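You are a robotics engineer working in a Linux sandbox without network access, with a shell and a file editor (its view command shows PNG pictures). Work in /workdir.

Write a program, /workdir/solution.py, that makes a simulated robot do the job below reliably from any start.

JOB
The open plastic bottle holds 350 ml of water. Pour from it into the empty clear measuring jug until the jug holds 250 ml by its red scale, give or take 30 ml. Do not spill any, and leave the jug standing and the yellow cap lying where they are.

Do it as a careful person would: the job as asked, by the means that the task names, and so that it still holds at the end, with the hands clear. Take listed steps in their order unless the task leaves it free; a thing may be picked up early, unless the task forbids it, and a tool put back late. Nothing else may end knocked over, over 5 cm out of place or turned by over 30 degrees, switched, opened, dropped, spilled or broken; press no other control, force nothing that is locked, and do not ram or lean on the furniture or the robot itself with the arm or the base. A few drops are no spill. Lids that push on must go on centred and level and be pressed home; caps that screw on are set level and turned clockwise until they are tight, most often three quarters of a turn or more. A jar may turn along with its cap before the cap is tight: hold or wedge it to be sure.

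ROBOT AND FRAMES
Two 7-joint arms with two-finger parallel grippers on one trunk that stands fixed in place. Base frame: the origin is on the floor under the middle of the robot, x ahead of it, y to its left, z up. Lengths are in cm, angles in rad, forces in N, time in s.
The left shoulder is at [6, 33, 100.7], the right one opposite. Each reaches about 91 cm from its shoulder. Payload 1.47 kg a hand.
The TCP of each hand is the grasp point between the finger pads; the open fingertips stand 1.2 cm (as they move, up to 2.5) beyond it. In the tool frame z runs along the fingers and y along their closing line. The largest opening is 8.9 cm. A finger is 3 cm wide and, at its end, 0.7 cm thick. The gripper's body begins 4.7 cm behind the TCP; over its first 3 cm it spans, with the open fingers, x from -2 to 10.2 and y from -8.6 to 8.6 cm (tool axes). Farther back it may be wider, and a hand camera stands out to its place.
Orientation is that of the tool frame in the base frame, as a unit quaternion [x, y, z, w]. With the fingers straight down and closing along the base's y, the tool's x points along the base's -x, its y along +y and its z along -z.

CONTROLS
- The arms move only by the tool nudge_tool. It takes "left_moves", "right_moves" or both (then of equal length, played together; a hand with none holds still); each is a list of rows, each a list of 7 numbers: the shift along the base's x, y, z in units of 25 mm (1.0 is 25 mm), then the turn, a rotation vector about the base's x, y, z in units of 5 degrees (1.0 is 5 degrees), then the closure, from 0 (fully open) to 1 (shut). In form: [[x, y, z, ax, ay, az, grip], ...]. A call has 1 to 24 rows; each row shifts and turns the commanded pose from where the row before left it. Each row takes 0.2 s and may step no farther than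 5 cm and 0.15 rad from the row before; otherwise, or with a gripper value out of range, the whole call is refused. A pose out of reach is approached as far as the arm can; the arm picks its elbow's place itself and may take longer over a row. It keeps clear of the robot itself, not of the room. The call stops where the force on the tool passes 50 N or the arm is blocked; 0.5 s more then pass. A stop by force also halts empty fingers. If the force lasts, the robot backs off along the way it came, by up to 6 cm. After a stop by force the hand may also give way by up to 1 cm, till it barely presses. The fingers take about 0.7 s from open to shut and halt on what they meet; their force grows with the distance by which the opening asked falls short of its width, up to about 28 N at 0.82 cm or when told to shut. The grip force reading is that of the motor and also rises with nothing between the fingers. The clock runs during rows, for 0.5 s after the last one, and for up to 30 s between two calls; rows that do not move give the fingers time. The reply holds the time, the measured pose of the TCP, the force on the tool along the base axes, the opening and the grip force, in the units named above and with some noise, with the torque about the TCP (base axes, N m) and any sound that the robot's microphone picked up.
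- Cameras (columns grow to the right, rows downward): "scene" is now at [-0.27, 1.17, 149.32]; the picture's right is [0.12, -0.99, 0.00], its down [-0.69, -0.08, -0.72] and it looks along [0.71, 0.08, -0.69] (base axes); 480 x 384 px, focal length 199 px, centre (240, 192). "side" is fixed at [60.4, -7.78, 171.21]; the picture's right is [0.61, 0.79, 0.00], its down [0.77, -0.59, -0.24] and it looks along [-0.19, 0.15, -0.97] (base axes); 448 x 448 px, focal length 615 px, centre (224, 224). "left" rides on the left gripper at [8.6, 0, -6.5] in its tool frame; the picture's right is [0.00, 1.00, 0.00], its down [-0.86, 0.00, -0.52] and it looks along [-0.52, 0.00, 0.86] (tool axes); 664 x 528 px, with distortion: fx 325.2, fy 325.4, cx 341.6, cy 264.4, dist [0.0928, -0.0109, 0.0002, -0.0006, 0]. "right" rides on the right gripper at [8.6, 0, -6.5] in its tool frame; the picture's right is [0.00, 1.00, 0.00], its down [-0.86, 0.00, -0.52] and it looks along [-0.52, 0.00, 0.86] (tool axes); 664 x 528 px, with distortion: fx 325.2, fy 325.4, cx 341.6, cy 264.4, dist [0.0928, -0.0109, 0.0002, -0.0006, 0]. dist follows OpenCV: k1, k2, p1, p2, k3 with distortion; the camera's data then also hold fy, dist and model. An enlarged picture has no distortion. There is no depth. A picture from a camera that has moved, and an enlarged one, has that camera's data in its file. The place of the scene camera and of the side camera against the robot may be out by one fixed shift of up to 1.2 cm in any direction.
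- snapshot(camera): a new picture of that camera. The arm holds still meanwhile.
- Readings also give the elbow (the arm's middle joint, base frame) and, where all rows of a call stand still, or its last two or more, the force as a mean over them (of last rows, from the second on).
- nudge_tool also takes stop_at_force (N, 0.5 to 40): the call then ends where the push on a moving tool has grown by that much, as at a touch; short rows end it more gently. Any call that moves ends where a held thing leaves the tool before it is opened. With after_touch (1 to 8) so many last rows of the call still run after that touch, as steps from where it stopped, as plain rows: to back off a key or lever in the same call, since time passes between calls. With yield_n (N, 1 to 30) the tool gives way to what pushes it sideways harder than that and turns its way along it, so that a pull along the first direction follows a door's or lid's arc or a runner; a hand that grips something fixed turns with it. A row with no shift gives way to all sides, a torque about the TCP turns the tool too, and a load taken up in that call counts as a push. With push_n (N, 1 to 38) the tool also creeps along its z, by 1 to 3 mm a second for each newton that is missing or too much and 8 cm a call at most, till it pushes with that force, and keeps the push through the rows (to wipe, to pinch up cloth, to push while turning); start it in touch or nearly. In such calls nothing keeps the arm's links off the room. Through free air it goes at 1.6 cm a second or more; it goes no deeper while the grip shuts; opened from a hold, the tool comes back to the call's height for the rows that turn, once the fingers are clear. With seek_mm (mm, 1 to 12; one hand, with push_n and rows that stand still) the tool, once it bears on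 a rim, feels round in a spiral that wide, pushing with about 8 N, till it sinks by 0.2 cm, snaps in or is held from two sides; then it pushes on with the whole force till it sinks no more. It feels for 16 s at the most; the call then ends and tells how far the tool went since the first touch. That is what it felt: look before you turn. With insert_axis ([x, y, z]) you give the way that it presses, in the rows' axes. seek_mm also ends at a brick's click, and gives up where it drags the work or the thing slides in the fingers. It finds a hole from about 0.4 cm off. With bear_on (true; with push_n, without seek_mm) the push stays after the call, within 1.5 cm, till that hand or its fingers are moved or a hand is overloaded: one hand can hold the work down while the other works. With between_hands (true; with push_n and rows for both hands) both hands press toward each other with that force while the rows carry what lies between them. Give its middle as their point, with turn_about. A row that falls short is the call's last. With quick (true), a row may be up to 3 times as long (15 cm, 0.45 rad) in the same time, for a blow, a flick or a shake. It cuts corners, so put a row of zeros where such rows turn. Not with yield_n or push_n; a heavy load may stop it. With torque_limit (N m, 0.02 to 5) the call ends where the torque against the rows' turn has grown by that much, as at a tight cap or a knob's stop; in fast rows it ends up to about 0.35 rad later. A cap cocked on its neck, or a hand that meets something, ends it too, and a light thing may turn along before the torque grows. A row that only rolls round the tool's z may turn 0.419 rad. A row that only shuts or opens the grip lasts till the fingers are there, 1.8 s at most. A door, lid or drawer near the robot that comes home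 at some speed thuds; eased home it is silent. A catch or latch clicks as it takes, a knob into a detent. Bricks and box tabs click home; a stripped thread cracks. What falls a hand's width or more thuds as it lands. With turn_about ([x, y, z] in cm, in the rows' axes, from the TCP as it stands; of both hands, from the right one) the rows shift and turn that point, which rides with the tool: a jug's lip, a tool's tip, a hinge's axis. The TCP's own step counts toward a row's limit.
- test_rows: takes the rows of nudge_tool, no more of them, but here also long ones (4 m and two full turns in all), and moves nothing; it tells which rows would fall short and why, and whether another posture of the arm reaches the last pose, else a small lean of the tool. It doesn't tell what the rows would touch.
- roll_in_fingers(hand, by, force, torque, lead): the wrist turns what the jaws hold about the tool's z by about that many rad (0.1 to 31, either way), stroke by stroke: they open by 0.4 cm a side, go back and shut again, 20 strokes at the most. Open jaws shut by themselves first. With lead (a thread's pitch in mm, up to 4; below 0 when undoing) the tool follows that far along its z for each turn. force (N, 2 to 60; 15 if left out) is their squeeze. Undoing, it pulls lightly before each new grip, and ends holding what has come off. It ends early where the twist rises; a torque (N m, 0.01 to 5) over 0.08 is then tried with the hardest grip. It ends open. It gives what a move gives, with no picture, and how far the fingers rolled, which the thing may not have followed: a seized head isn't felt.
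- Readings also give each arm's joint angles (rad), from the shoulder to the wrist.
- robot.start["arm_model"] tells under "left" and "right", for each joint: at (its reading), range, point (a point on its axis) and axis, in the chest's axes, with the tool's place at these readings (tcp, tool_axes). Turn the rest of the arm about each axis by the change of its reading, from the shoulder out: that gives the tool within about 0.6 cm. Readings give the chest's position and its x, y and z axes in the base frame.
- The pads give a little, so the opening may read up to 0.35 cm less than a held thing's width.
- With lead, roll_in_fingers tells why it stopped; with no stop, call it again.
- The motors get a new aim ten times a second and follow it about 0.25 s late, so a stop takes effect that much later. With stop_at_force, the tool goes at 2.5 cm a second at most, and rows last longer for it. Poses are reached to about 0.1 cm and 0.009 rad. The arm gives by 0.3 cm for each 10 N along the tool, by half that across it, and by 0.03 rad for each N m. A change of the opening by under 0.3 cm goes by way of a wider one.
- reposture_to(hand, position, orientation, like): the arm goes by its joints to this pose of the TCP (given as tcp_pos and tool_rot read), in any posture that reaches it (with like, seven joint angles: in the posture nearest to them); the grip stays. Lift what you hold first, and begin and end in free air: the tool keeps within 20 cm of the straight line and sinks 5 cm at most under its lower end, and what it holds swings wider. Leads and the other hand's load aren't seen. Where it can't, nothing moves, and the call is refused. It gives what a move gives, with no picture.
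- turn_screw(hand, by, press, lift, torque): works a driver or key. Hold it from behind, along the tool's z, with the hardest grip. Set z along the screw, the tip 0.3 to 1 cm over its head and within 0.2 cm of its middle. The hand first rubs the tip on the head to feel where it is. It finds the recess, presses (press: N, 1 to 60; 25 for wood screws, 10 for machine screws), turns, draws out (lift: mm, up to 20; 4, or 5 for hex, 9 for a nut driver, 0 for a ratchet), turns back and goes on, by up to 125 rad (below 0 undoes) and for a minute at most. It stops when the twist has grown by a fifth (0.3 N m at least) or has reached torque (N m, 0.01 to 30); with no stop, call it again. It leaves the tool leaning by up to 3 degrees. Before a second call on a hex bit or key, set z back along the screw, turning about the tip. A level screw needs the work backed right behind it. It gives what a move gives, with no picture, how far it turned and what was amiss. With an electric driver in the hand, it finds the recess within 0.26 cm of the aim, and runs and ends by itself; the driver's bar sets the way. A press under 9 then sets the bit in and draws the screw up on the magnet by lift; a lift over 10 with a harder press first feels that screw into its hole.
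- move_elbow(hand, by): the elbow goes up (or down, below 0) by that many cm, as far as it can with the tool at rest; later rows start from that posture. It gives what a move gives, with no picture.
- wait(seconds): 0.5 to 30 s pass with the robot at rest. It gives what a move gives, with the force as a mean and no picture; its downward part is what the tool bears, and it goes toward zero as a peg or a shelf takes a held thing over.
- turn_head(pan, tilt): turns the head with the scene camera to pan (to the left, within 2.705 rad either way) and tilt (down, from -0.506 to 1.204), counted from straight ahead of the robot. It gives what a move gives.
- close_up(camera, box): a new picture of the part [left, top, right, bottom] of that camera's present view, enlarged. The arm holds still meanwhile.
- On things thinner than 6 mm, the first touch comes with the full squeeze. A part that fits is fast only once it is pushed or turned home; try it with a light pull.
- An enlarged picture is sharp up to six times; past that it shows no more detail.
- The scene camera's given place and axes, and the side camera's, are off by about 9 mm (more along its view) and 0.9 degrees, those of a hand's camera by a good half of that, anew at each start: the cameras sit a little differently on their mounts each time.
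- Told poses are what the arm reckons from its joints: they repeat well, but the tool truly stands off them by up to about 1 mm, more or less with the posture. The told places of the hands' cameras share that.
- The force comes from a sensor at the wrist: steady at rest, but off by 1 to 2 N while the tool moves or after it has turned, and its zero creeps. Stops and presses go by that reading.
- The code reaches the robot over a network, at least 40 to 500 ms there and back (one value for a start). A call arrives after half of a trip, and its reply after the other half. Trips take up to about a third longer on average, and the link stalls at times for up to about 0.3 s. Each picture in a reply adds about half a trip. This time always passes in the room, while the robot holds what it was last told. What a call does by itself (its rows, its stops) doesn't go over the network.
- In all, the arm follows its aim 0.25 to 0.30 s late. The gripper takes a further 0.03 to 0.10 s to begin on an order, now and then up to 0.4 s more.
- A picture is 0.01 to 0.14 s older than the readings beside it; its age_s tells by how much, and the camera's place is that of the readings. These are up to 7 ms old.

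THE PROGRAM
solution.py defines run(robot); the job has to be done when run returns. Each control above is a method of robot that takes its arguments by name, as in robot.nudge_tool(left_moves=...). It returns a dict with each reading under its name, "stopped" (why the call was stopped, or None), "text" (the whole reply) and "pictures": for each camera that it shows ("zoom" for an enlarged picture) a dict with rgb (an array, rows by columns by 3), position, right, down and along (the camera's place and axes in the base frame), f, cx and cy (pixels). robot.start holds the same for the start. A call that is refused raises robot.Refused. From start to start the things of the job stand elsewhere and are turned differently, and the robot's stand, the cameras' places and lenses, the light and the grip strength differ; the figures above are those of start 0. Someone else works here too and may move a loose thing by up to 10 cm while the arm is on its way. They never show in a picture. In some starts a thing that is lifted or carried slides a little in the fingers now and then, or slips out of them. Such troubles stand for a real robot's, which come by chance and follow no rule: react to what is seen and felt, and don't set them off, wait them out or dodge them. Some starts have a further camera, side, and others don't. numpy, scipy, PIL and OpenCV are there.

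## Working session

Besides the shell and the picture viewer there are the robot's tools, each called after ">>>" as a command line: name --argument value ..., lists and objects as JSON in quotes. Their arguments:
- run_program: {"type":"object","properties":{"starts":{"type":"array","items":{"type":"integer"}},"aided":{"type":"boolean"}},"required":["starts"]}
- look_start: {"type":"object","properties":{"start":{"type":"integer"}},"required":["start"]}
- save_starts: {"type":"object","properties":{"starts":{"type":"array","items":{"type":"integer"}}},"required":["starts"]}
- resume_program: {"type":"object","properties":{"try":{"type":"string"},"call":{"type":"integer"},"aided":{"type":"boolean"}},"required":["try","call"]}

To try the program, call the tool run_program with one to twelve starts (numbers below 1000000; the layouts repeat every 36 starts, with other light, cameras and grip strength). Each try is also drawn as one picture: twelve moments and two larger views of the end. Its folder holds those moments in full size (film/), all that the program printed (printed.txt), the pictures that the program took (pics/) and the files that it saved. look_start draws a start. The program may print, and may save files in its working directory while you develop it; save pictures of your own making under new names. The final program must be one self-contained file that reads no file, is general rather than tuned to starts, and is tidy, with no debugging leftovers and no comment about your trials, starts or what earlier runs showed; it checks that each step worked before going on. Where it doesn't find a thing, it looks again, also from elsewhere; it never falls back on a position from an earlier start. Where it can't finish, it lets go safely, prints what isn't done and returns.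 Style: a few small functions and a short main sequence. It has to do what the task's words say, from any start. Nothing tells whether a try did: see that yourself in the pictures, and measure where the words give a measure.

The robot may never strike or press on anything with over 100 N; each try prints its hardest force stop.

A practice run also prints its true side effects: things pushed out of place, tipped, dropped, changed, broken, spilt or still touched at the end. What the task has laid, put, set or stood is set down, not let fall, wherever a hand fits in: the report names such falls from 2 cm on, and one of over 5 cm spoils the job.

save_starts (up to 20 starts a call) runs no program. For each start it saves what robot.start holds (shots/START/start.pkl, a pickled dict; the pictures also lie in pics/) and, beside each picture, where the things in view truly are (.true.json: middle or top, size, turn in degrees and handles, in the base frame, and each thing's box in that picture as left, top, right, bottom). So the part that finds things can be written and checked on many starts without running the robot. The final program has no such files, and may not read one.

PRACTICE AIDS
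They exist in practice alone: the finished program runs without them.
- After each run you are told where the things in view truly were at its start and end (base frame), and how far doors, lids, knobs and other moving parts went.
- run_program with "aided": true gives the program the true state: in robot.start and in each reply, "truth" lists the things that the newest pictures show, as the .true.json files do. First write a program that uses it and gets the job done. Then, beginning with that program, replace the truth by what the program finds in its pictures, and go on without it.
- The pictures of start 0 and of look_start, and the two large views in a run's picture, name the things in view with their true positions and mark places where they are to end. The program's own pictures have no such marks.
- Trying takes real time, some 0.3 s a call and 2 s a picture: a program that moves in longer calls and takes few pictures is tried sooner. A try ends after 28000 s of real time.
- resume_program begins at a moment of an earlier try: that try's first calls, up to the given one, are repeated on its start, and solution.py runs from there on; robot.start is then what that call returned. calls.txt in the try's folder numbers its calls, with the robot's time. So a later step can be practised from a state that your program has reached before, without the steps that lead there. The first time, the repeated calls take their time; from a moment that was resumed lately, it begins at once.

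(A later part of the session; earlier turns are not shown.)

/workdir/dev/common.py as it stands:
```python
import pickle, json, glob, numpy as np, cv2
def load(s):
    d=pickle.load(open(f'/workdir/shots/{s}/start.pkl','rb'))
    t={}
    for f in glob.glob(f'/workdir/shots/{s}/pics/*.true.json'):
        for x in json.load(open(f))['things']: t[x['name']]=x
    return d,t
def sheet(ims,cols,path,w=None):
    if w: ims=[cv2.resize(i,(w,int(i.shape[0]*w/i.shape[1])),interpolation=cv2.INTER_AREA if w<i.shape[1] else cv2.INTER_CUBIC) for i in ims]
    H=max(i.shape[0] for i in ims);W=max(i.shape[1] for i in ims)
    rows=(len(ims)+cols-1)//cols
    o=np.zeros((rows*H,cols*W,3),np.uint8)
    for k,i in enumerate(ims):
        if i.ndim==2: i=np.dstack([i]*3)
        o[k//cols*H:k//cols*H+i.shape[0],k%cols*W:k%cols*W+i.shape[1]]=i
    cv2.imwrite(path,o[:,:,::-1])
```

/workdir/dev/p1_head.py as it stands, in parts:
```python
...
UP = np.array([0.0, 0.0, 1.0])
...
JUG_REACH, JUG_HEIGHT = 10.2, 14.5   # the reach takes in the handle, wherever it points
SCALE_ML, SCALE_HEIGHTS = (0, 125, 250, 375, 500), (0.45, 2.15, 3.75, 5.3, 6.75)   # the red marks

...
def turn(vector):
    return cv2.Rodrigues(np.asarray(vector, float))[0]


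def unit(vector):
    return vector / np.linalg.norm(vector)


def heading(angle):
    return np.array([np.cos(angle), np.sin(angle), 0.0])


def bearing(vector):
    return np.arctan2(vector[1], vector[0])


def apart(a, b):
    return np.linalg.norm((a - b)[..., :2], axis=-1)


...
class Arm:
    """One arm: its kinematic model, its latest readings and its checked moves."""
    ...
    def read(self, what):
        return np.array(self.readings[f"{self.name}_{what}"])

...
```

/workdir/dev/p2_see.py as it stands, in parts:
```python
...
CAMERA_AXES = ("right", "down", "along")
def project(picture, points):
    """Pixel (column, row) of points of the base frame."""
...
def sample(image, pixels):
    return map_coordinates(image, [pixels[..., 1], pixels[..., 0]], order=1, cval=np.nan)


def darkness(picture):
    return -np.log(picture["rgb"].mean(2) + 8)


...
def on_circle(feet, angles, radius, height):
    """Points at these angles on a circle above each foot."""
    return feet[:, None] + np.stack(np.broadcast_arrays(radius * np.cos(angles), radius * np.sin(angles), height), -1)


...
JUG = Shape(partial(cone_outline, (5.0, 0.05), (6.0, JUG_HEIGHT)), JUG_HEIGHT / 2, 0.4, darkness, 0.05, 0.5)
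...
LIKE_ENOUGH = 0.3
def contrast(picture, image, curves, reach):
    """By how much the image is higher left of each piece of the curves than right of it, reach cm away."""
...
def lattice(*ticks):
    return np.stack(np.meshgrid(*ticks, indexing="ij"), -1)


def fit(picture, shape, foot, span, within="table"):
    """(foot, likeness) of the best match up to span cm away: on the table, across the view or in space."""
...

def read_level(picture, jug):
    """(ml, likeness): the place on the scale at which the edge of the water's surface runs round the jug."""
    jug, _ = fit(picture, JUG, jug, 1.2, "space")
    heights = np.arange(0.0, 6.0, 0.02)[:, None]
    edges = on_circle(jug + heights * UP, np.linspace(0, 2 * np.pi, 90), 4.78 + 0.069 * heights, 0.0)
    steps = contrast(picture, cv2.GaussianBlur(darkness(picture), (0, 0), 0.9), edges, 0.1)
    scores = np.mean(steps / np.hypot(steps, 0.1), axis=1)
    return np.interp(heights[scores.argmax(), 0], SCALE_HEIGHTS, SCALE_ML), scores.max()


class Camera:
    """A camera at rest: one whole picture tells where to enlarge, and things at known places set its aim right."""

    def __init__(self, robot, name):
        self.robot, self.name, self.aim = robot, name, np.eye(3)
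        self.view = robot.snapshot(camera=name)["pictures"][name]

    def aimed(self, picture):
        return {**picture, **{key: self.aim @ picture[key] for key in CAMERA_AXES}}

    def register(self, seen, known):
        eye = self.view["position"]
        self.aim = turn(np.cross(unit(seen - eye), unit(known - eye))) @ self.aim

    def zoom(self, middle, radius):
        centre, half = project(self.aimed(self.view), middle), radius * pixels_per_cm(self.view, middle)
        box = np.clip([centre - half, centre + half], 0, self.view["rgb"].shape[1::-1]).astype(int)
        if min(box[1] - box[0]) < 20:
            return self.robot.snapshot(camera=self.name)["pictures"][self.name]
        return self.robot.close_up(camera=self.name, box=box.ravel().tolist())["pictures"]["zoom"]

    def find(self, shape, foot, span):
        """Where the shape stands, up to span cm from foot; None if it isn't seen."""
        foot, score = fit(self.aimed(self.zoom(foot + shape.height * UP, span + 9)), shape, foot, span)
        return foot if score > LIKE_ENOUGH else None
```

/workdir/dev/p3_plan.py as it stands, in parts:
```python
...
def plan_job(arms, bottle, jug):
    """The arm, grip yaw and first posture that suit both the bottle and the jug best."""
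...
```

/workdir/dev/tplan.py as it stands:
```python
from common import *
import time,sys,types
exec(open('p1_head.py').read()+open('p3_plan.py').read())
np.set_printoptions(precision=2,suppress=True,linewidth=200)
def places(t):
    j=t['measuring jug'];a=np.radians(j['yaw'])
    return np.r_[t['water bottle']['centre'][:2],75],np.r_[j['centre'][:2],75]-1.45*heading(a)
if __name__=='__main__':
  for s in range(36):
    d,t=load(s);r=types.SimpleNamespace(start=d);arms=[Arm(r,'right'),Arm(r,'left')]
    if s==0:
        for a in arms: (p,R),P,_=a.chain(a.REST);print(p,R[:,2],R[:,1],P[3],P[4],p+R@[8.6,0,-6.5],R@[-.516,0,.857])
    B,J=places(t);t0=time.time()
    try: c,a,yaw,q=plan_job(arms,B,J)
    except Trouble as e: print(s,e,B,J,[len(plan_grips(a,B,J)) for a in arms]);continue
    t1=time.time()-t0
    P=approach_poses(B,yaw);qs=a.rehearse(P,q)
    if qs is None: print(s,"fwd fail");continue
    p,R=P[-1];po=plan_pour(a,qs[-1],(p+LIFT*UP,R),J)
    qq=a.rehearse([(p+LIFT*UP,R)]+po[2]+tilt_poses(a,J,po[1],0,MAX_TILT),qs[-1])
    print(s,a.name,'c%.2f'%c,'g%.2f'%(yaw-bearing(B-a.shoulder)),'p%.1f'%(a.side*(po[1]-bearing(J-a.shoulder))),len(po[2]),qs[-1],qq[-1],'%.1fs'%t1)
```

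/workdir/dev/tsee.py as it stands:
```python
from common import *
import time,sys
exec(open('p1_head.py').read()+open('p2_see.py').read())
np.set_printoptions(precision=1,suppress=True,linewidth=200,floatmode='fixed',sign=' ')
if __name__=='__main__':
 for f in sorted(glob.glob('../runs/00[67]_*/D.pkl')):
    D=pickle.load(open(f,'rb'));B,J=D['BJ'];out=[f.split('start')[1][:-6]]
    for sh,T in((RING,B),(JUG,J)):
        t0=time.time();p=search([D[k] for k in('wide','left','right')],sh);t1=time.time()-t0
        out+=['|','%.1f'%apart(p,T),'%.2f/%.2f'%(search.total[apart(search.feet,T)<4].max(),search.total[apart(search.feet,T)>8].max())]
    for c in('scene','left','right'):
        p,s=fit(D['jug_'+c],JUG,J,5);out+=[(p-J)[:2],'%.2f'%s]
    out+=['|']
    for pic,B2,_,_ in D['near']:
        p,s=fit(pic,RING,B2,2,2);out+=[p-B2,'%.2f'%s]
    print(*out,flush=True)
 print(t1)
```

View /workdir/pics/a.png

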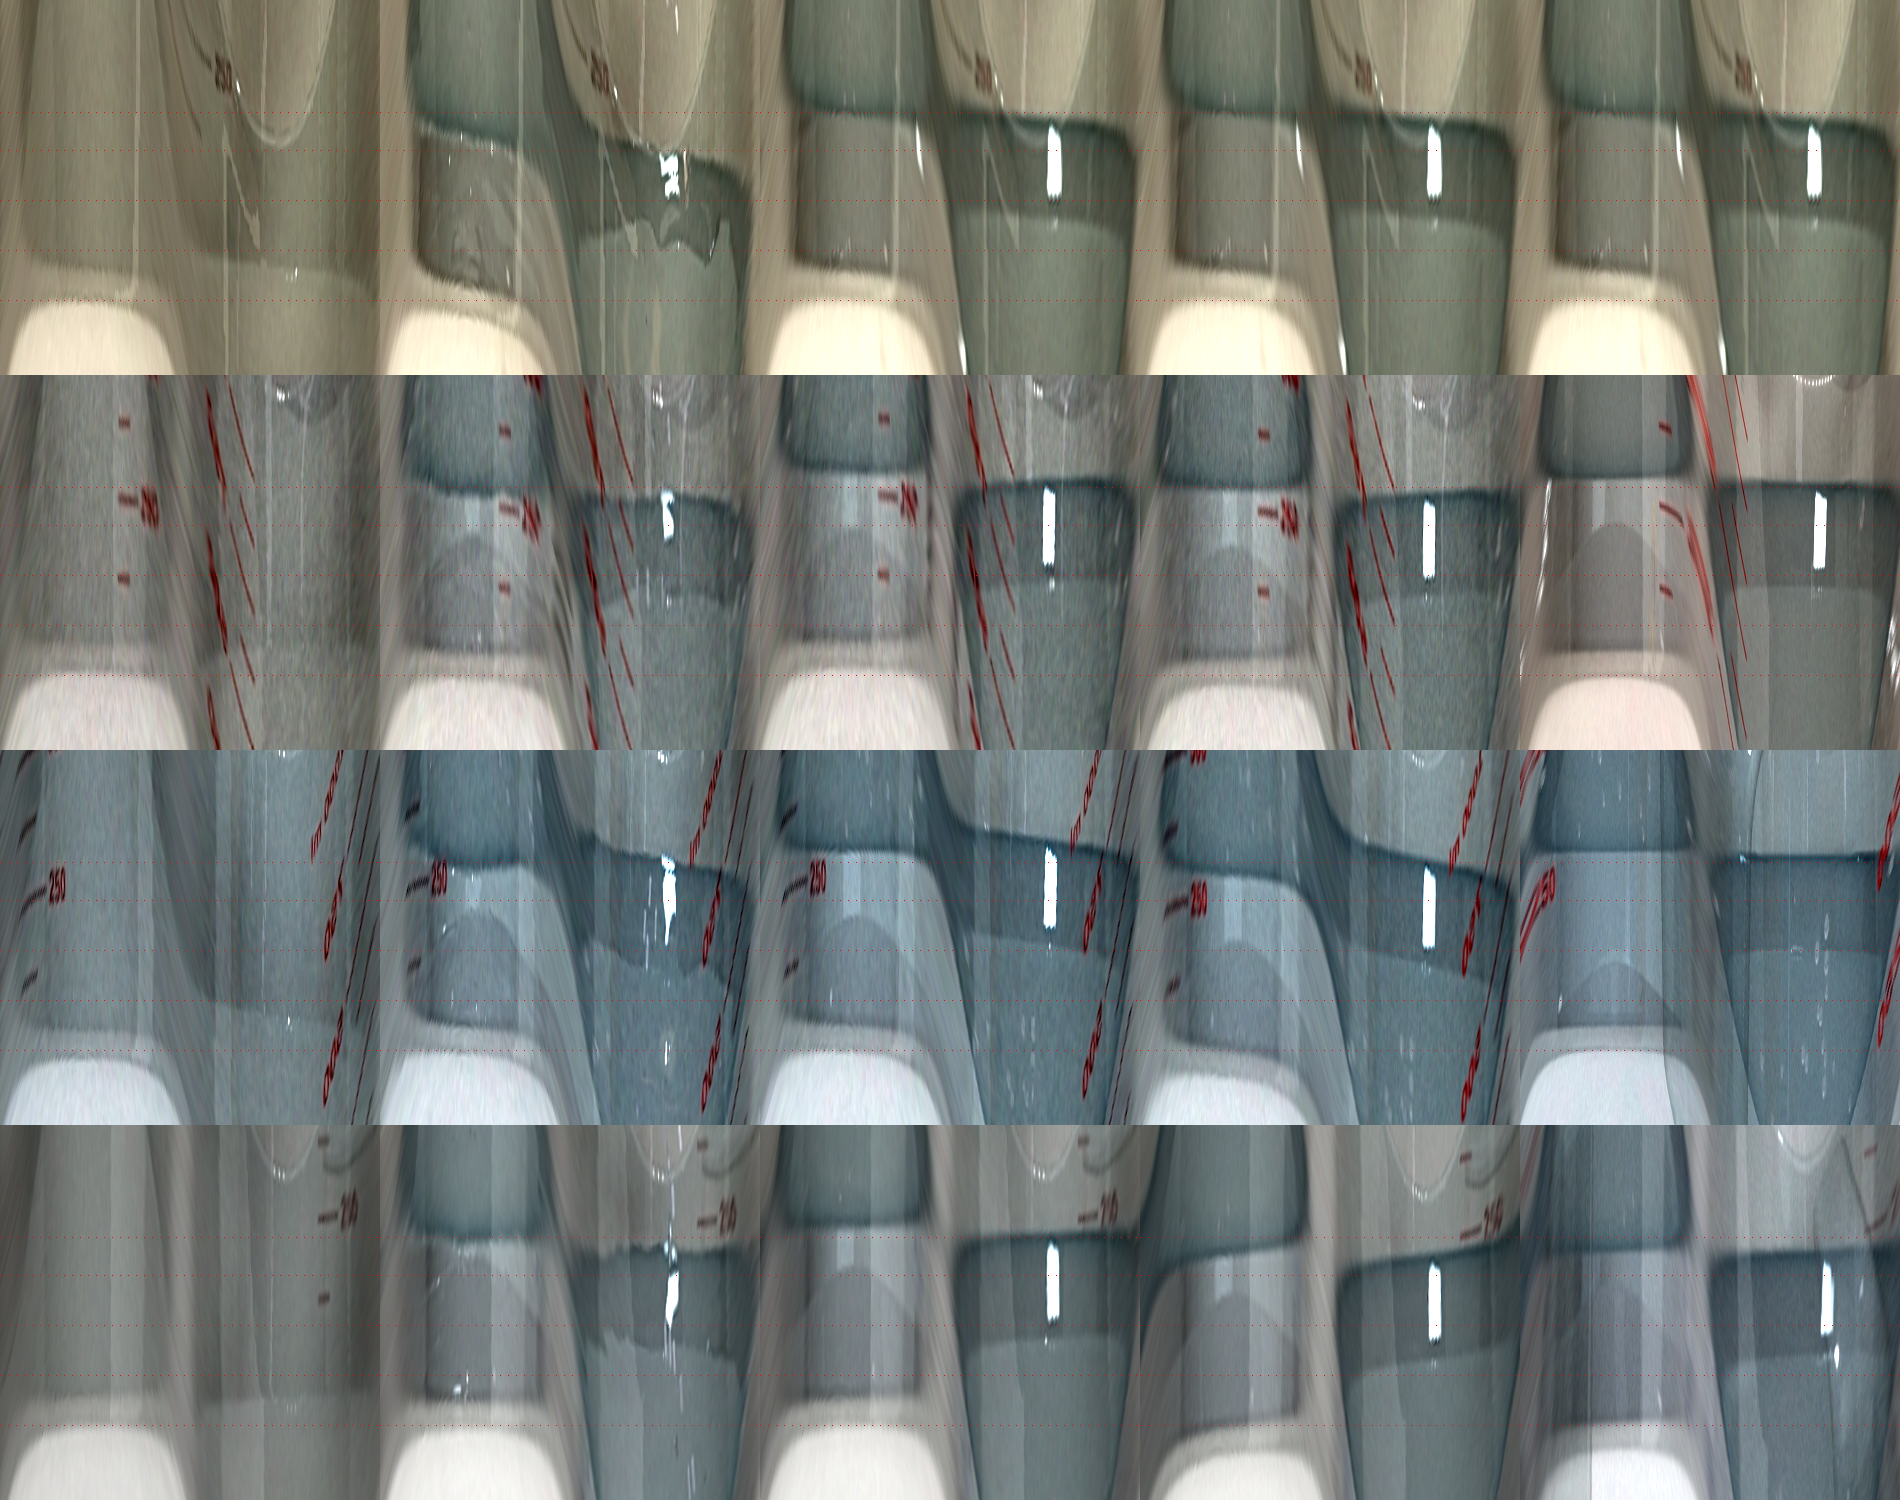

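```bash
cd /workdir/dev; python - <<'E'
s=open('p2_see.py').read()
a=s.index("def read_level");b=s.index("class Camera")
s=s[:a]+'''def read_level(picture, jug):
    """The ml on the jug's scale: how high the water's edge runs round it, above the edge of its base."""
    image, heights = cv2.GaussianBlur(darkness(picture), (0, 0), 0.9), np.arange(-0.8, 6.0, 0.02)

    def edge(radius, side, lowest, highest):
        angles = bearing(picture["position"] - jug) + side + np.linspace(-0.8, 0.8, 41)
        arcs = on_circle(jug + heights[:, None] * UP, angles, radius + JUG_FLARE * heights[:, None], 0.0)
        steps = contrast(picture, image, arcs, 0.1)
        return np.mean(steps / np.hypot(steps, 0.15), axis=1) * (lowest < heights) * (heights < highest)

    base, near, far = edge(5.0, 0, -0.8, 0.45), edge(4.7, 0, 1.1, 6), edge(4.7, np.pi, 1.1, 6)
    near, far = near + maximum_filter(far, 61), far + maximum_filter(near, 61)   # the surface may rock a little
    height = (heights[near.argmax()] + heights[far.argmax()]) / 2 - heights[base.argmax()]
    read_level.info=heights[base.argmax()],heights[near.argmax()],heights[far.argmax()],base.max(),far.max(),height
    return np.interp(height, SCALE_HEIGHTS, SCALE_ML) if far.max() > 2 * LIKE_ENOUGH else 0.0


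'''+s[b:]
open('p2_see.py','w').write(s)
s=open('p1_head.py').read()
s=s.replace("SCALE_ML,","JUG_FLARE = 0.069                    # growth of the jug's radius with height\nSCALE_ML,",1)
open('p1_head.py','w').write(s)
E
cat > v5.py <<'E'
from tsee import *
np.set_printoptions(precision=2)
R=[];emp=[]
for f in sorted(glob.glob('../runs/00[67]_*/D.pkl')):
    D=pickle.load(open(f,'rb'));B,J=D['BJ'];yaw=np.radians(D['T']['measuring jug']['yaw'])
    for c in('scene','left','right'):
        pic=D['jug_'+c];p,s=fit(pic,JUG,J,5)
        e=pic['position'];Q=turn(np.cross(unit(p+7*UP-e),unit(J+7*UP-e)));pic={**pic,**{k:Q@pic[k] for k in CAMERA_AXES}}
        p,s=fit(pic,JUG,J,1);read_level(pic,p);base=read_level.info[0];emp.append(read_level.info)
        rgb=pic['rgb'].astype(float);red=cv2.GaussianBlur(np.log((rgb[...,0]+5)/(rgb[...,1]+5)),(0,0),.7)
        h=np.arange(0,14,.02)[:,None];az=yaw+np.radians(np.arange(-130,-70,1.))
        U=np.nan_to_num(sample(red,project(pic,on_circle(p+h*UP,az,5+.069*h,0.))));U-=np.median(U)
        rel=yaw-np.radians(104)-bearing(e-p);te=(e-p)[2]/apart(e,p)
        if abs(np.cos(rel))<.5: continue
        R.append((U,base,np.cos(rel),te,c))
pickle.dump(R,open('/tmp/R.pkl','wb'))
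print(np.percentile(emp,[0,5,50,95,100],axis=0))
sheet([np.uint8(np.clip(cv2.resize(r[0][::-1],(120,350))*400,0,255)) for r in R],15,'../pics/a.png')
E
python v5.py
```

```text
[[-0.48  0.50  1.10  0.16  0.03  0.58]
 [-0.26  1.40  1.14  0.54  0.05  1.14]
 [ 0.12  3.67  3.93  0.63  0.17  3.75]
 [ 0.34  5.90  5.86  0.70  0.33  5.70]
 [ 0.44  5.98  5.96  0.76  0.37  6.20]]
```

View /workdir/pics/a.png

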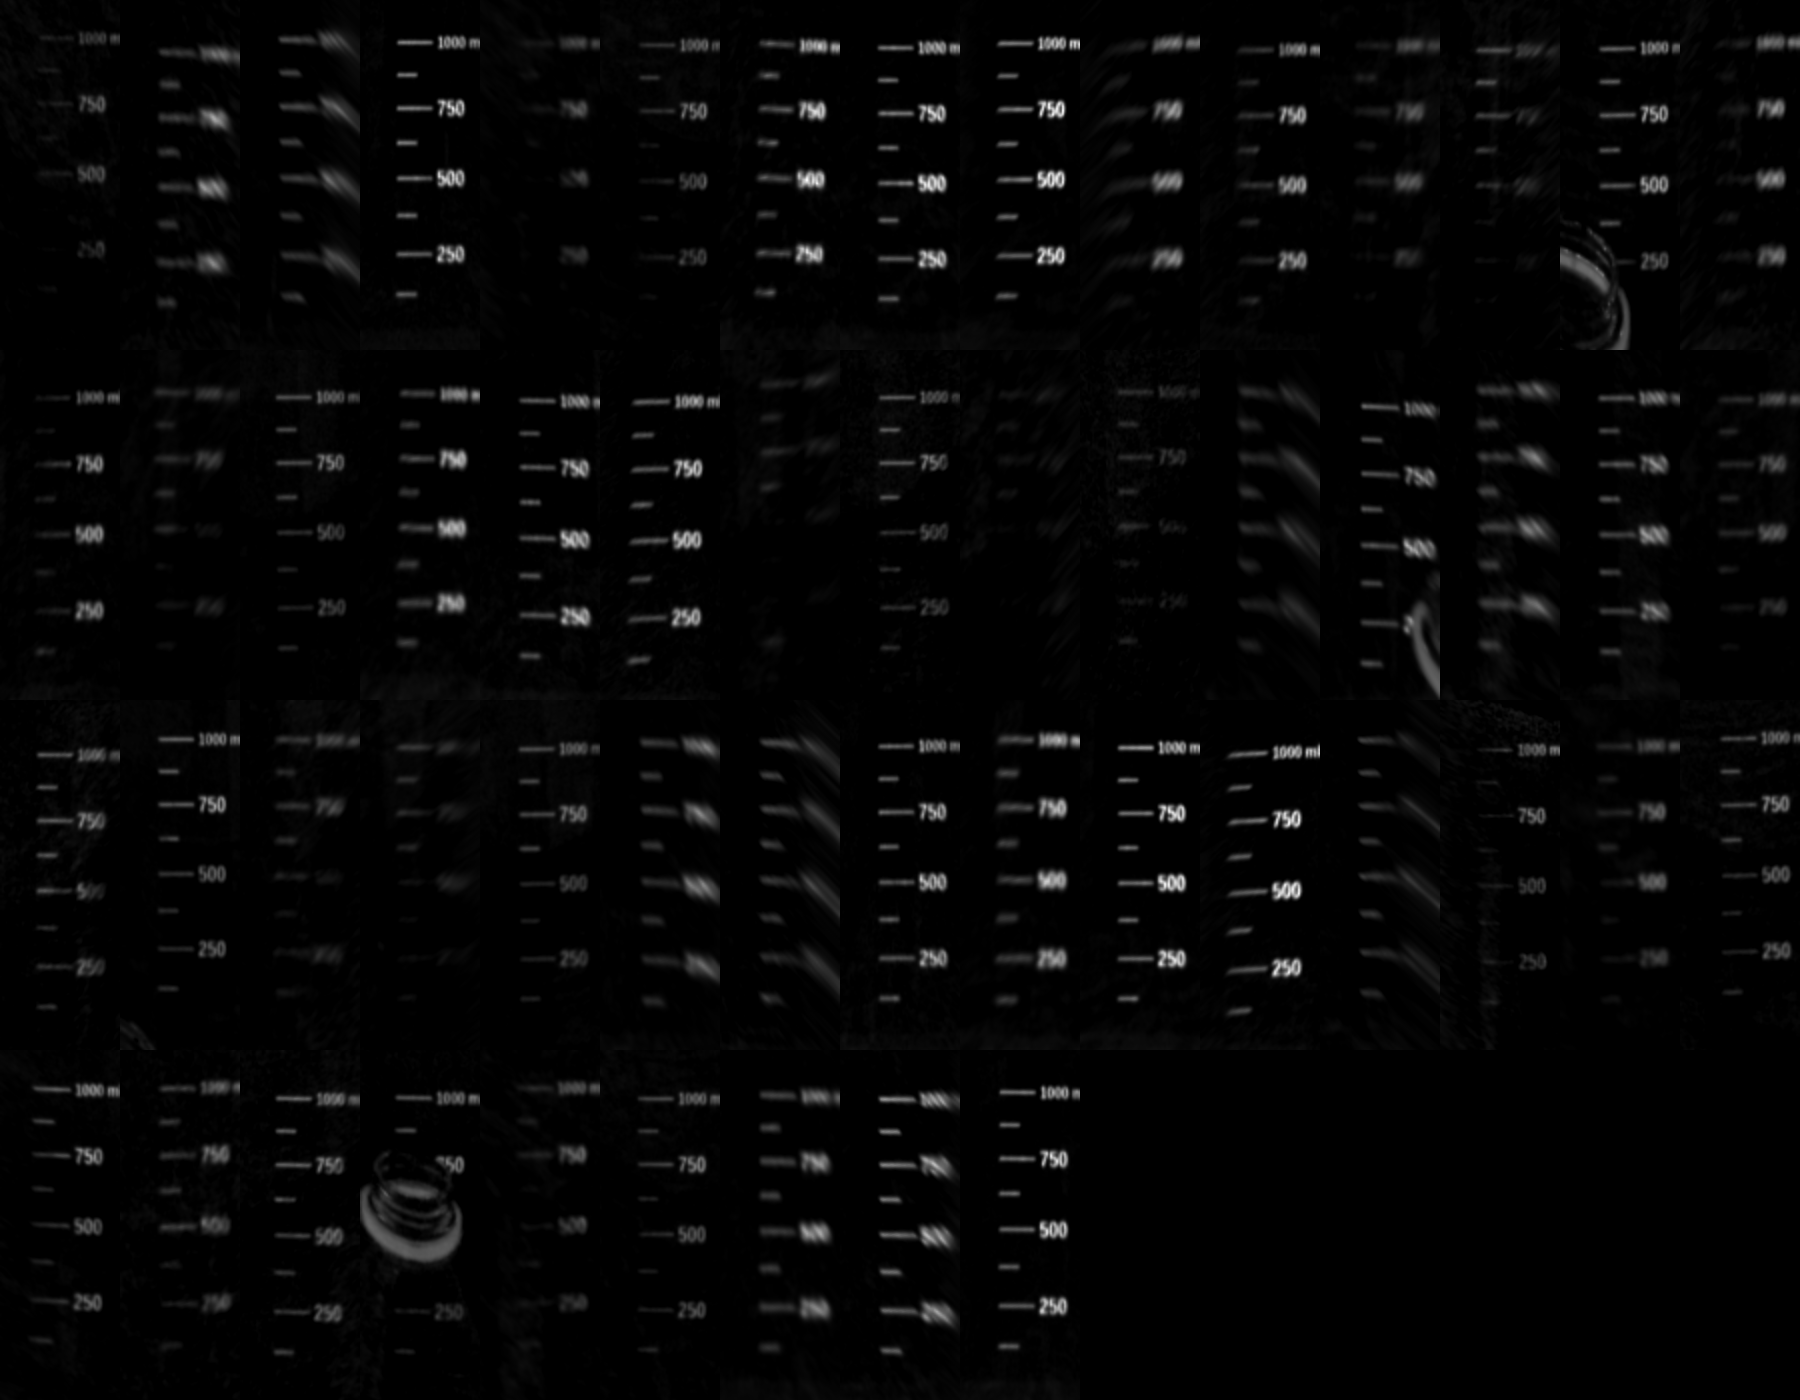

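```bash
cd /workdir/dev; cat > v6.py <<'E'
from tsee import *
np.set_printoptions(precision=2)
R=pickle.load(open('/tmp/R.pkl','rb'));h=np.arange(0,14,.02);A=[]
for U,base,c,te,cam in R:
    p=U[:,20:50].mean(1);o=[]
    for z in(2.1,3.7,5.3,6.75):
        m=abs(h-z)<.7;o.append(h[m][p[m].argmax()]-base)
    if abs(o[1]-o[0]-1.6)<.15 and abs(o[3]-o[1]-3.02)<.15: A.append(o+[c,te,cam=='scene'])
A=np.array(A);print(len(A),A[:,:4].mean(0),A[:,:4].std(0))
X=np.c_[np.ones(len(A)),A[:,5]/A[:,4],A[:,5]-.9]
w=np.linalg.lstsq(X,A[:,1],rcond=None)[0];print(w,(A[:,1]-X@w).std(),np.sort(A[:,1]-X@w))
print(A[A[:,6]>0][:,[1,4,5]])
for s in range(4):
    D=pickle.load(open(f'../runs/008_start{s}/log.pkl','rb'));L=D['log'];print(s)
    for i,pic,jug in D['levels'][5:]:
        pic={**pic,'rgb':L[i][2]['pictures']['zoom']['rgb']}
        print(i,round(read_level(pic,jug)),np.array(read_level.info))
E
python v6.py
```

```text
49 [ 1.97  3.58  5.18  6.62] [ 0.13  0.13  0.25  0.14]
[ 3.57 -0.06 -0.14] 0.11630571938083217 [-0.52 -0.28 -0.19 -0.15 -0.12 -0.10 -0.06 -0.06 -0.06 -0.06 -0.04 -0.03 -0.03 -0.03 -0.02 -0.02 -0.01 -0.01 -0.00  0.01  0.01  0.01  0.01  0.01  0.01  0.01  0.02  0.02  0.02  0.02  0.02  0.02  0.03
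  0.04  0.04  0.05  0.05  0.05  0.05  0.06  0.07  0.07  0.09  0.10  0.12  0.16  0.19  0.20  0.23]
[[ 3.54  0.88  0.93]
 [ 3.50  0.96  0.86]
 [ 3.50  0.60  0.91]
 [ 3.42 -0.93  1.15]
 [ 3.60  0.79  0.96]
 [ 3.70 -0.80  1.00]
 [ 3.52  0.98  0.83]
 [ 3.44  0.65  1.02]
 [ 3.50  0.77  0.86]
 [ 3.52 -0.99  0.96]
 [ 3.68 -0.84  0.90]
 [ 3.50  0.84  0.95]
 [ 3.72  0.92  0.81]
 [ 3.48 -0.89  0.86]
 [ 3.86 -1.00  0.86]
 [ 3.72 -0.73  0.84]
 [ 3.54  0.95  0.91]]
0
46 0 [ 0.14  1.24  1.30  0.65  0.49  1.13]
49 85 [ 0.14  1.68  1.80  0.67  0.78  1.60]
52 127 [ 0.18  2.26  2.46  0.65  0.89  2.18]
55 163 [ 0.18  2.72  2.90  0.65  1.10  2.63]
58 187 [ 0.16  2.94  3.26  0.66  0.97  2.94]
61 170 [ 0.44  3.10  3.24  0.71  0.69  2.73]
64 224 [ 0.26  3.54  3.82  0.64  0.71  3.42]
67 226 [ 0.22  3.52  3.80  0.65  1.36  3.44]
1
46 0 [ 0.02  5.98  5.38  0.65  0.28  5.66]
49 0 [ 0.18  1.16  1.14  0.62  0.49  0.97]
52 41 [ 0.44  1.34  1.56  0.66  0.94  1.01]
55 121 [ 0.44  2.56  2.50  0.50  1.05  2.09]
58 137 [ 0.34  2.60  2.68  0.61  1.09  2.30]
61 175 [ 0.28  3.06  3.08  0.64  1.13  2.79]
64 198 [ 0.44  3.42  3.64  0.62  1.02  3.09]
67 220 [ 0.00  3.30  3.42  0.63  1.19  3.36]
70 227 [ 0.12  3.52  3.62  0.62  1.16  3.45]
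73 235 [ 0.02  3.56  3.60  0.63  1.22  3.56]
76 241 [ 0.36  3.94  4.04  0.65  1.50  3.63]
91 244 [ 0.00  3.60  3.74  0.67  1.55  3.67]
92 247 [ 0.16  3.78  3.96  0.73  1.60  3.71]
2
47 0 [ 0.00  2.78  2.62  0.67  0.25  2.70]
50 0 [ 0.06  5.98  5.84  0.64  0.22  5.85]
53 0 [ 0.02  1.10  1.28  0.63  0.34  1.17]
56 77 [ 0.02  1.42  1.62  0.62  0.95  1.50]
59 127 [ 0.08  2.06  2.46  0.60  0.96  2.18]
62 168 [ 0.06  2.58  2.94  0.62  0.94  2.70]
65 188 [ 0.04  2.86  3.12  0.63  1.03  2.95]
68 202 [ 0.08  3.10  3.32  0.63  1.04  3.13]
71 205 [ 0.16  3.22  3.46  0.63  1.14  3.18]
74 208 [ 0.12  3.24  3.42  0.60  0.95  3.21]
77 239 [ 0.10  3.46  3.96  0.62  0.83  3.61]
80 237 [ 0.12  3.50  3.90  0.60  0.94  3.58]
83 252 [ 0.12  3.68  4.12  0.64  0.99  3.78]
86 267 [ 0.16  3.90  4.34  0.66  1.37  3.96]
102 234 [ 0.14  3.40  3.96  0.62  1.14  3.54]
103 255 [ 0.12  3.86  4.00  0.66  1.55  3.81]
3
46 0 [ 0.18  0.50  1.10  0.64  0.12  0.62]
49 0 [ 0.14  1.18  1.14  0.60  0.48  1.02]
52 69 [ 0.16  1.56  1.54  0.63  1.15  1.39]
55 120 [ 0.12  2.16  2.24  0.61  0.95  2.08]
58 121 [ 0.06  2.06  2.24  0.73  0.95  2.09]
61 199 [ 0.02  3.08  3.16  0.62  0.91  3.10]
64 226 [ 0.16  3.58  3.62  0.64  1.10  3.44]
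67 249 [ 0.14  3.80  3.96  0.62  1.17  3.74]
70 242 [ 0.24  3.82  3.96  0.66  1.43  3.65]
85 207 [ 0.20  3.26  3.54  0.66  1.37  3.20]
86 202 [ 0.32  3.32  3.60  0.76  1.41  3.14]
```

```bash
cd /workdir/dev; cat > v4.py <<'E'
from tsee import *
ims=[]
for s in (1,2,3):
    D=pickle.load(open(f'../runs/008_start{s}/log.pkl','rb'));L=D['log']
    for i,pic,jug in D['levels'][-4:]:
        pic={**pic,'rgb':L[i][2]['pictures']['zoom']['rgb']}
        t=np.arange(-7.5,7.5,1/32);g=lattice(t,t)
        P=project(pic,jug+3*UP+g[...,:1]*pic['down']+g[...,1:]*pic['right'])
        im=np.dstack([np.nan_to_num(sample(pic['rgb'][...,c].astype(float),P)) for c in range(3)])
        m=np.median(im);im=np.uint8(np.clip((im/m-.45)*220,0,255)).copy()
        ims.append(im)
sheet(ims,4,'../pics/a.png')
E
python v4.py
```

```text
(no output)
```

View /workdir/pics/a.png

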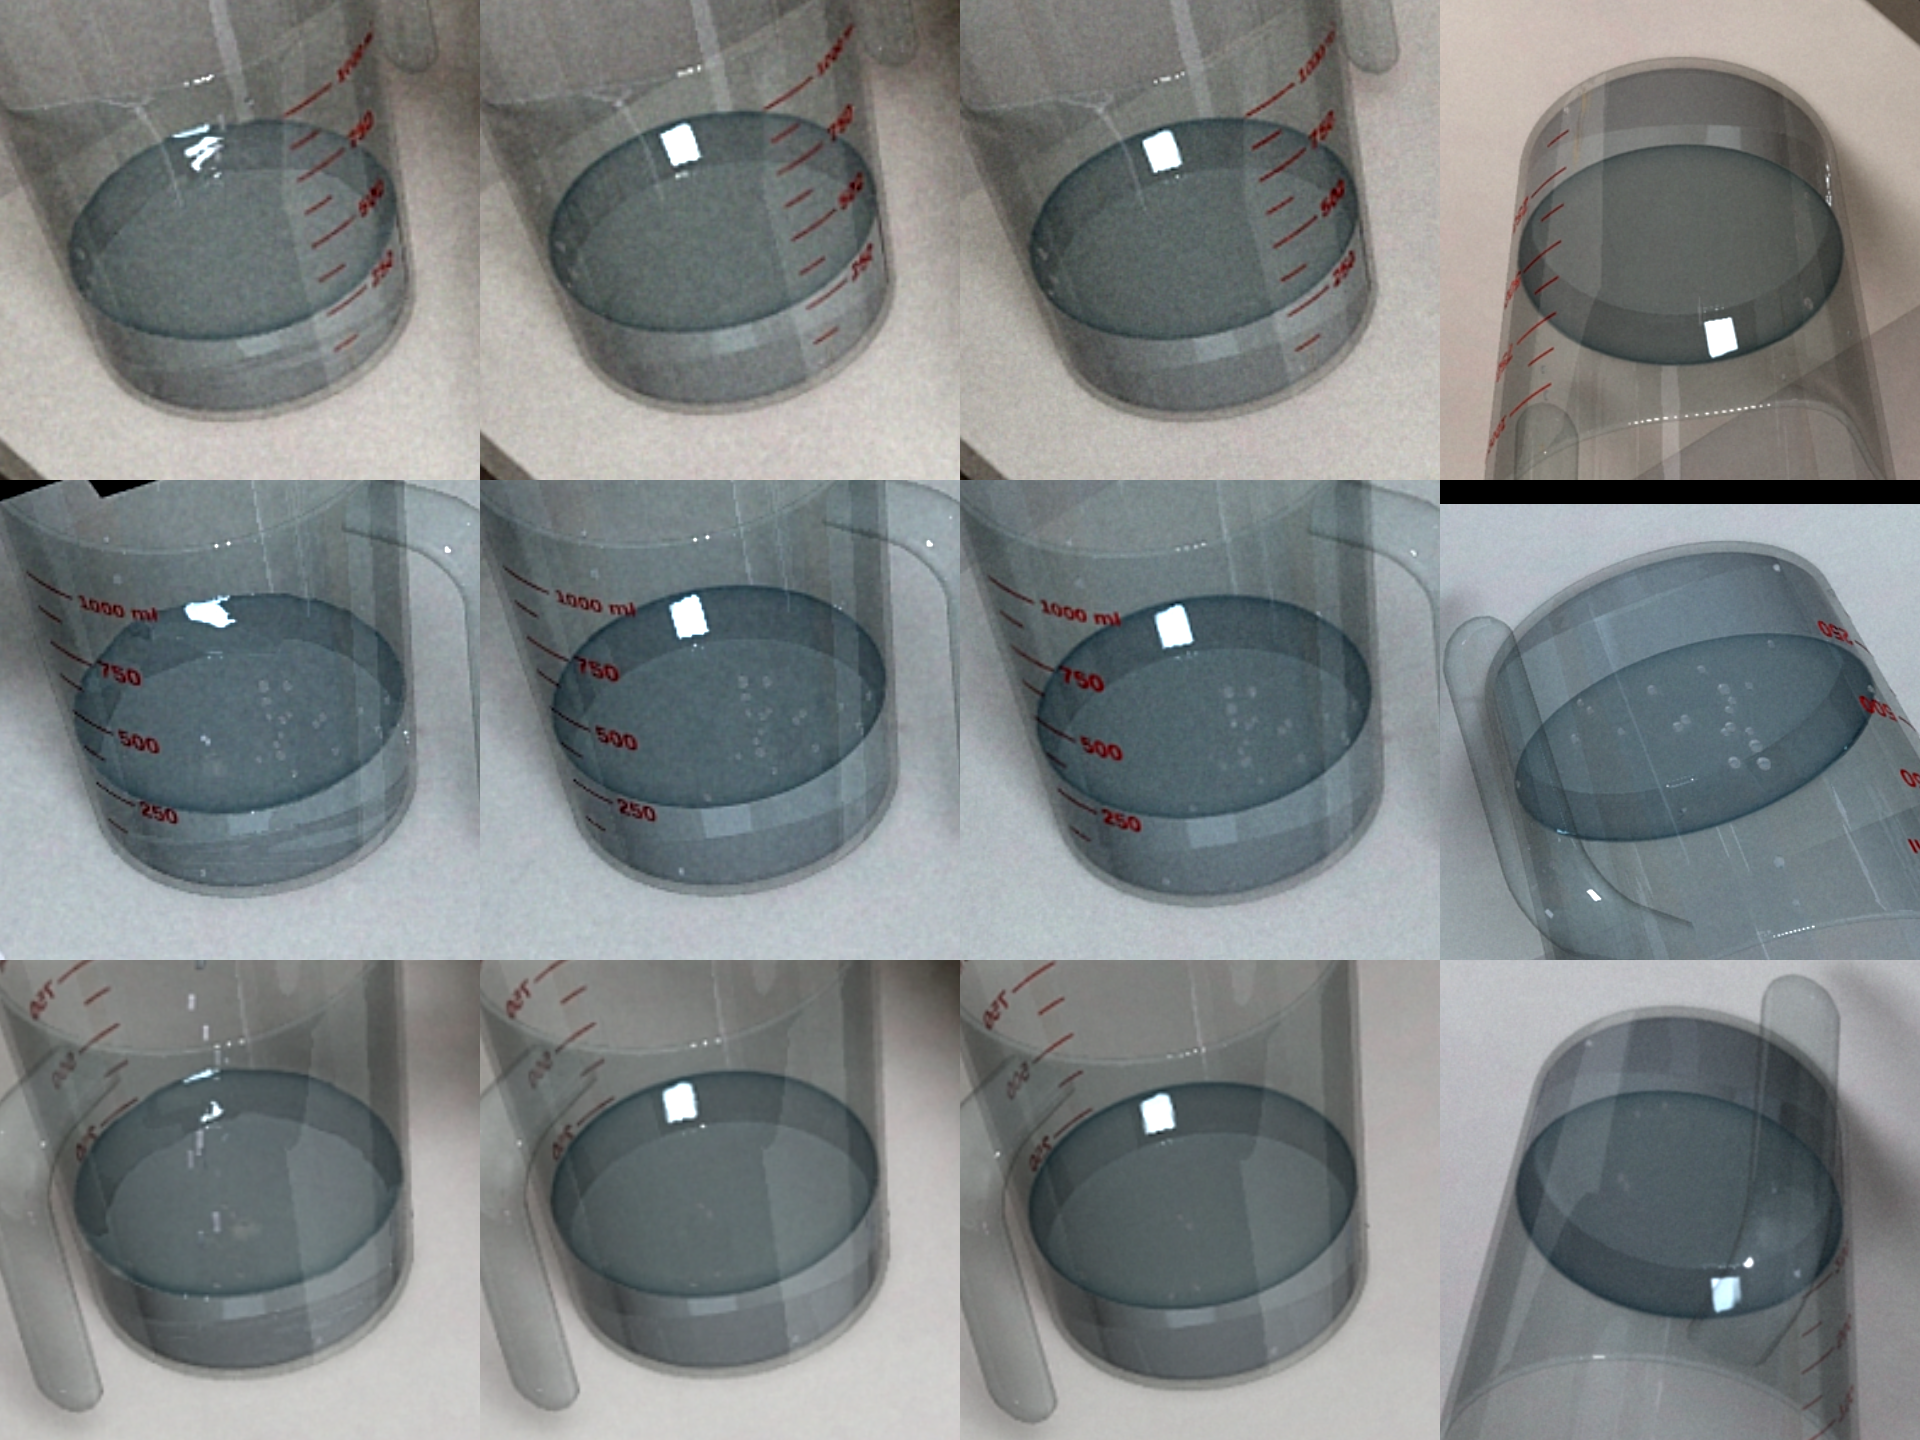

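```bash
cd /workdir/dev; python - <<'E'
s=open('p2_see.py').read()
a=s.index("def read_level");b=s.index("class Camera")
s=s[:a]+'''def read_level(picture, jug):
    """The ml on the jug's scale: how high the water's edge runs round it, above the edge of its base."""
    image, front = cv2.GaussianBlur(darkness(picture), (0, 0), 0.9), bearing(picture["position"] - jug)
    heights = np.arange(-1.0, 6.0, 0.03)
    centres = jug + lattice(np.linspace(-0.3, 0.3, 5), heights) @ np.array([heading(front + np.pi / 2), UP])

    def edge(radius, side, above=0.0):
        """Strength of an arc round the jug's front or back, for each sideways shift and height."""
        feet = centres.reshape(-1, 3)
        arcs = on_circle(feet, front + side + np.linspace(-0.9, 0.9, 31), radius + JUG_FLARE * (feet - jug)[:, 2:], above)
        steps = contrast(picture, image, arcs, 0.1)
        return np.mean(steps / np.hypot(steps, 0.15), axis=1).reshape(centres.shape[:2])

    base = (edge(5.0, 0) + edge(4.8, 0, above=0.3)) * (heights < 1.0)   # its outside and its floor
    near, far = (edge(4.78, side) * (heights > 1.2) for side in (0, np.pi))
    near, far = near + maximum_filter(far, (1, 41)), far + maximum_filter(near, (1, 41))   # the water may rock
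    shift = (base.max(1) + far.max(1)).argmax()
    height = (heights[near[shift].argmax()] + heights[far[shift].argmax()]) / 2 - heights[base[shift].argmax()]
    read_level.info=shift,heights[base[shift].argmax()],heights[near[shift].argmax()],heights[far[shift].argmax()],base.max(),far.max(),height
    return np.interp(height, SCALE_HEIGHTS, SCALE_ML) if far.max() > 2 * LIKE_ENOUGH else 0.0


'''+s[b:]
open('p2_see.py','w').write(s)
s=open('p1_head.py').read()
s=s.replace("(0.45, 2.15, 3.75, 5.3, 6.75)","(0.3, 1.96, 3.57, 5.12, 6.61)",1)
open('p1_head.py','w').write(s)
E
sed -i 's/read_level.info\[0\]/read_level.info[1]/' v5.py; python v5.py; sed -i '/^print(A\[A/d' v6.py; python v6.py
cat > v7.py <<'E'
from tplan import *
for s in range(36):
    d,t=load(s);r=types.SimpleNamespace(start=d);B,J=places(t);o=[]
    for n in('right','left'):
        try: o.append('%.2f'%plan_job([Arm(r,n)],B,J)[0])
        except Trouble: o.append('--')
    print(s,*o,B[:2],J[:2])
E
python v7.py
```

```text
[[ 0.00 -0.49  0.62  1.22  0.26  0.05  0.75]
 [ 1.00 -0.31  0.85  1.39  0.92  0.08  0.98]
 [ 2.00  0.11  3.47  3.86  1.16  0.19  3.77]
 [ 3.00  0.35  5.91  5.85  1.27  0.36  5.78]
 [ 3.00  0.47  5.99  5.99  1.32  0.44  6.00]]
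49 [ 1.98  3.59  5.19  6.63] [ 0.10  0.11  0.23  0.12]
[ 3.58 -0.05 -0.26] 0.0875100798692206 [-0.24 -0.14 -0.13 -0.13 -0.11 -0.09 -0.09 -0.08 -0.07 -0.07 -0.06 -0.05 -0.04 -0.03 -0.03 -0.03 -0.03 -0.03 -0.02 -0.02 -0.02 -0.01 -0.01 -0.01 -0.00  0.00  0.00  0.00  0.00  0.01  0.01  0.02  0.02
  0.02  0.03  0.03  0.04  0.04  0.05  0.06  0.06  0.07  0.07  0.09  0.16  0.16  0.17  0.20  0.23]
0
46 67 [ 3.00  0.11  1.37  1.22  1.51  0.63  1.19]
49 99 [ 3.00  0.14  1.79  1.73  1.49  0.98  1.62]
52 142 [ 3.00  0.17  2.36  2.33  1.47  1.01  2.18]
55 178 [ 3.00  0.17  2.81  2.81  1.45  1.10  2.64]
58 203 [ 3.00  0.14  3.08  3.14  1.46  1.02  2.97]
61 226 [ 4.00 -0.13  3.23  3.02  1.45  0.87  3.26]
64 237 [ 3.00  0.26  3.62  3.71  1.44  0.98  3.41]
67 241 [ 3.00  0.23  3.62  3.74  1.48  1.32  3.45]
1
46 0 [ 2.00  0.02  5.96  5.36  1.10  0.25  5.64]
49 0 [ 2.00  0.17  1.28  1.22  1.31  0.31  1.08]
52 95 [ 1.00 -0.13  1.43  1.43  1.31  1.00  1.56]
55 125 [ 2.00  0.56  2.66  2.39  1.27  1.05  1.97]
58 152 [ 2.00  0.35  2.69  2.63  1.29  1.06  2.31]
61 192 [ 2.00  0.26  3.17  2.99  1.29  1.15  2.82]
64 215 [ 1.00  0.41  3.53  3.53  1.24  1.11  3.12]
67 234 [ 2.00 -0.01  3.38  3.32  1.26  1.16  3.36]
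70 243 [ 2.00  0.11  3.62  3.56  1.28  1.05  3.48]
73 251 [ 2.00  0.02  3.68  3.53  1.29  1.17  3.59]
76 258 [ 2.00  0.32  4.04  3.95  1.30  1.47  3.68]
91 261 [ 2.00 -0.01  3.71  3.68  1.33  1.53  3.71]
92 263 [ 2.00  0.14  3.86  3.89  1.47  1.57  3.74]
2
47 0 [ 2.00 -0.01  2.90  2.51  1.19  0.26  2.72]
50 0 [ 2.00  0.05  3.05  2.57  1.24  0.27  2.76]
53 0 [ 3.00  0.02  1.22  1.22  1.36  0.38  1.20]
56 93 [ 3.00  0.02  1.49  1.61  1.35  1.04  1.53]
59 136 [ 3.00  0.08  2.12  2.24  1.34  0.92  2.10]
62 180 [ 3.00  0.05  2.69  2.75  1.28  1.02  2.67]
65 201 [ 3.00  0.05  2.93  3.05  1.30  1.09  2.94]
68 215 [ 3.00  0.08  3.17  3.23  1.32  1.13  3.12]
71 222 [ 2.00  0.14  3.29  3.41  1.32  1.20  3.21]
74 230 [ 4.00  0.08  3.32  3.47  1.33  1.15  3.32]
77 248 [ 3.00  0.08  3.56  3.68  1.33  0.99  3.54]
80 257 [ 3.00  0.08  3.65  3.83  1.33  1.01  3.66]
83 268 [ 3.00  0.11  3.77  4.04  1.34  0.99  3.80]
86 283 [ 3.00  0.14  3.95  4.28  1.35  1.44  3.98]
102 290 [ 3.00 -0.40  3.47  3.86  1.35  1.42  4.07]
103 271 [ 2.00  0.11  3.92  3.95  1.37  1.54  3.83]
3
46 0 [ 2.00  0.17  5.81  5.81  1.24  0.13  5.64]
49 0 [ 2.00  0.11  1.31  1.22  1.37  0.31  1.16]
52 82 [ 2.00  0.17  1.67  1.46  1.41  1.11  1.40]
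55 136 [ 2.00  0.11  2.27  2.15  1.38  1.00  2.10]
58 187 [ 1.00 -0.55  2.15  2.27  1.36  1.01  2.76]
61 214 [ 2.00  0.02  3.17  3.08  1.36  0.92  3.11]
64 245 [ 2.00  0.11  3.68  3.56  1.35  1.10  3.51]
67 267 [ 3.00  0.11  3.89  3.89  1.36  1.16  3.78]
70 261 [ 2.00  0.20  3.92  3.89  1.37  1.41  3.71]
85 266 [ 1.00 -0.37  3.35  3.44  1.41  1.48  3.77]
86 266 [ 2.00 -0.28  3.44  3.53  1.45  1.39  3.77]
0 0.87 3.05 [ 55.4 -10. ] [61.06  6.71]
1 1.93 2.84 [43.7  3.4] [73.92 26.28]
2 -- 1.44 [39.  -5.7] [79.08 15.18]
3 0.32 -- [90.  -8.7] [71.79 14.64]
4 0.55 1.37 [54.6 -6.4] [71.52 10.25]
5 1.74 0.68 [ 46.5 -16.3] [79.24  7.76]
6 0.24 3.02 [ 73.7 -19.5] [85.91 -7.25]
7 -- 2.17 [ 38.2 -11. ] [63.73  9.25]
8 0.57 1.57 [55.9  0.9] [74.31 19.97]
9 0.93 2.44 [ 63.6 -20.8] [70.12 26.53]
10 1.19 1.16 [64.5  6.8] [ 78.84 -19.57]
11 1.36 -- [89.  -8.7] [84.2  13.34]
12 0.42 0.30 [ 63.2 -12.9] [81.74  7.01]
13 2.20 1.68 [ 50.3 -16.8] [74.3  22.74]
14 -- 0.45 [63.3  4.9] [89.6  14.75]
15 0.72 1.26 [48.4  6.4] [81.06 -9.12]
16 1.41 0.95 [50.4 -9.8] [ 82.1  -12.18]
17 0.75 0.39 [58.3 -0.5] [85.17  5.07]
18 1.49 1.63 [42.6 -4.7] [74.05  5.65]
19 0.87 0.69 [71.3 -4. ] [85.67  3.73]
20 3.65 2.56 [ 51.7 -10.7] [63.73 -2.09]
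21 0.29 -- [ 69.9 -34.7] [87.43 -4.83]
22 1.31 0.42 [ 50.3 -15.8] [79.39  1.57]
23 0.53 1.27 [58.2 10.5] [86.75 -2.98]
24 -- 1.50 [38.3 -4.9] [83.6   7.09]
25 1.00 0.55 [54.9 -8.5] [76.45 -3.29]
26 -- 0.66 [ 50.8 -10. ] [90.54 14.6 ]
27 0.96 0.40 [ 55.2 -20.6] [79.07  3.95]
28 -- 0.50 [64.4 -2.5] [89.35 11.81]
29 0.16 1.19 [58.1  0.6] [75.63 13.71]
30 -- 1.02 [ 35.5 -14.8] [88.47  4.54]
31 1.13 1.49 [71.  -2.8] [77.64 20.99]
32 1.52 0.60 [ 63.6 -22.1] [81.01 16.54]
33 0.33 -- [ 71.5 -27.5] [86.99 -2.84]
34 4.01 0.89 [50.9 -1.1] [89.23  8.72]
35 -- 1.08 [ 56.6 -12. ] [85.12 20.65]
```

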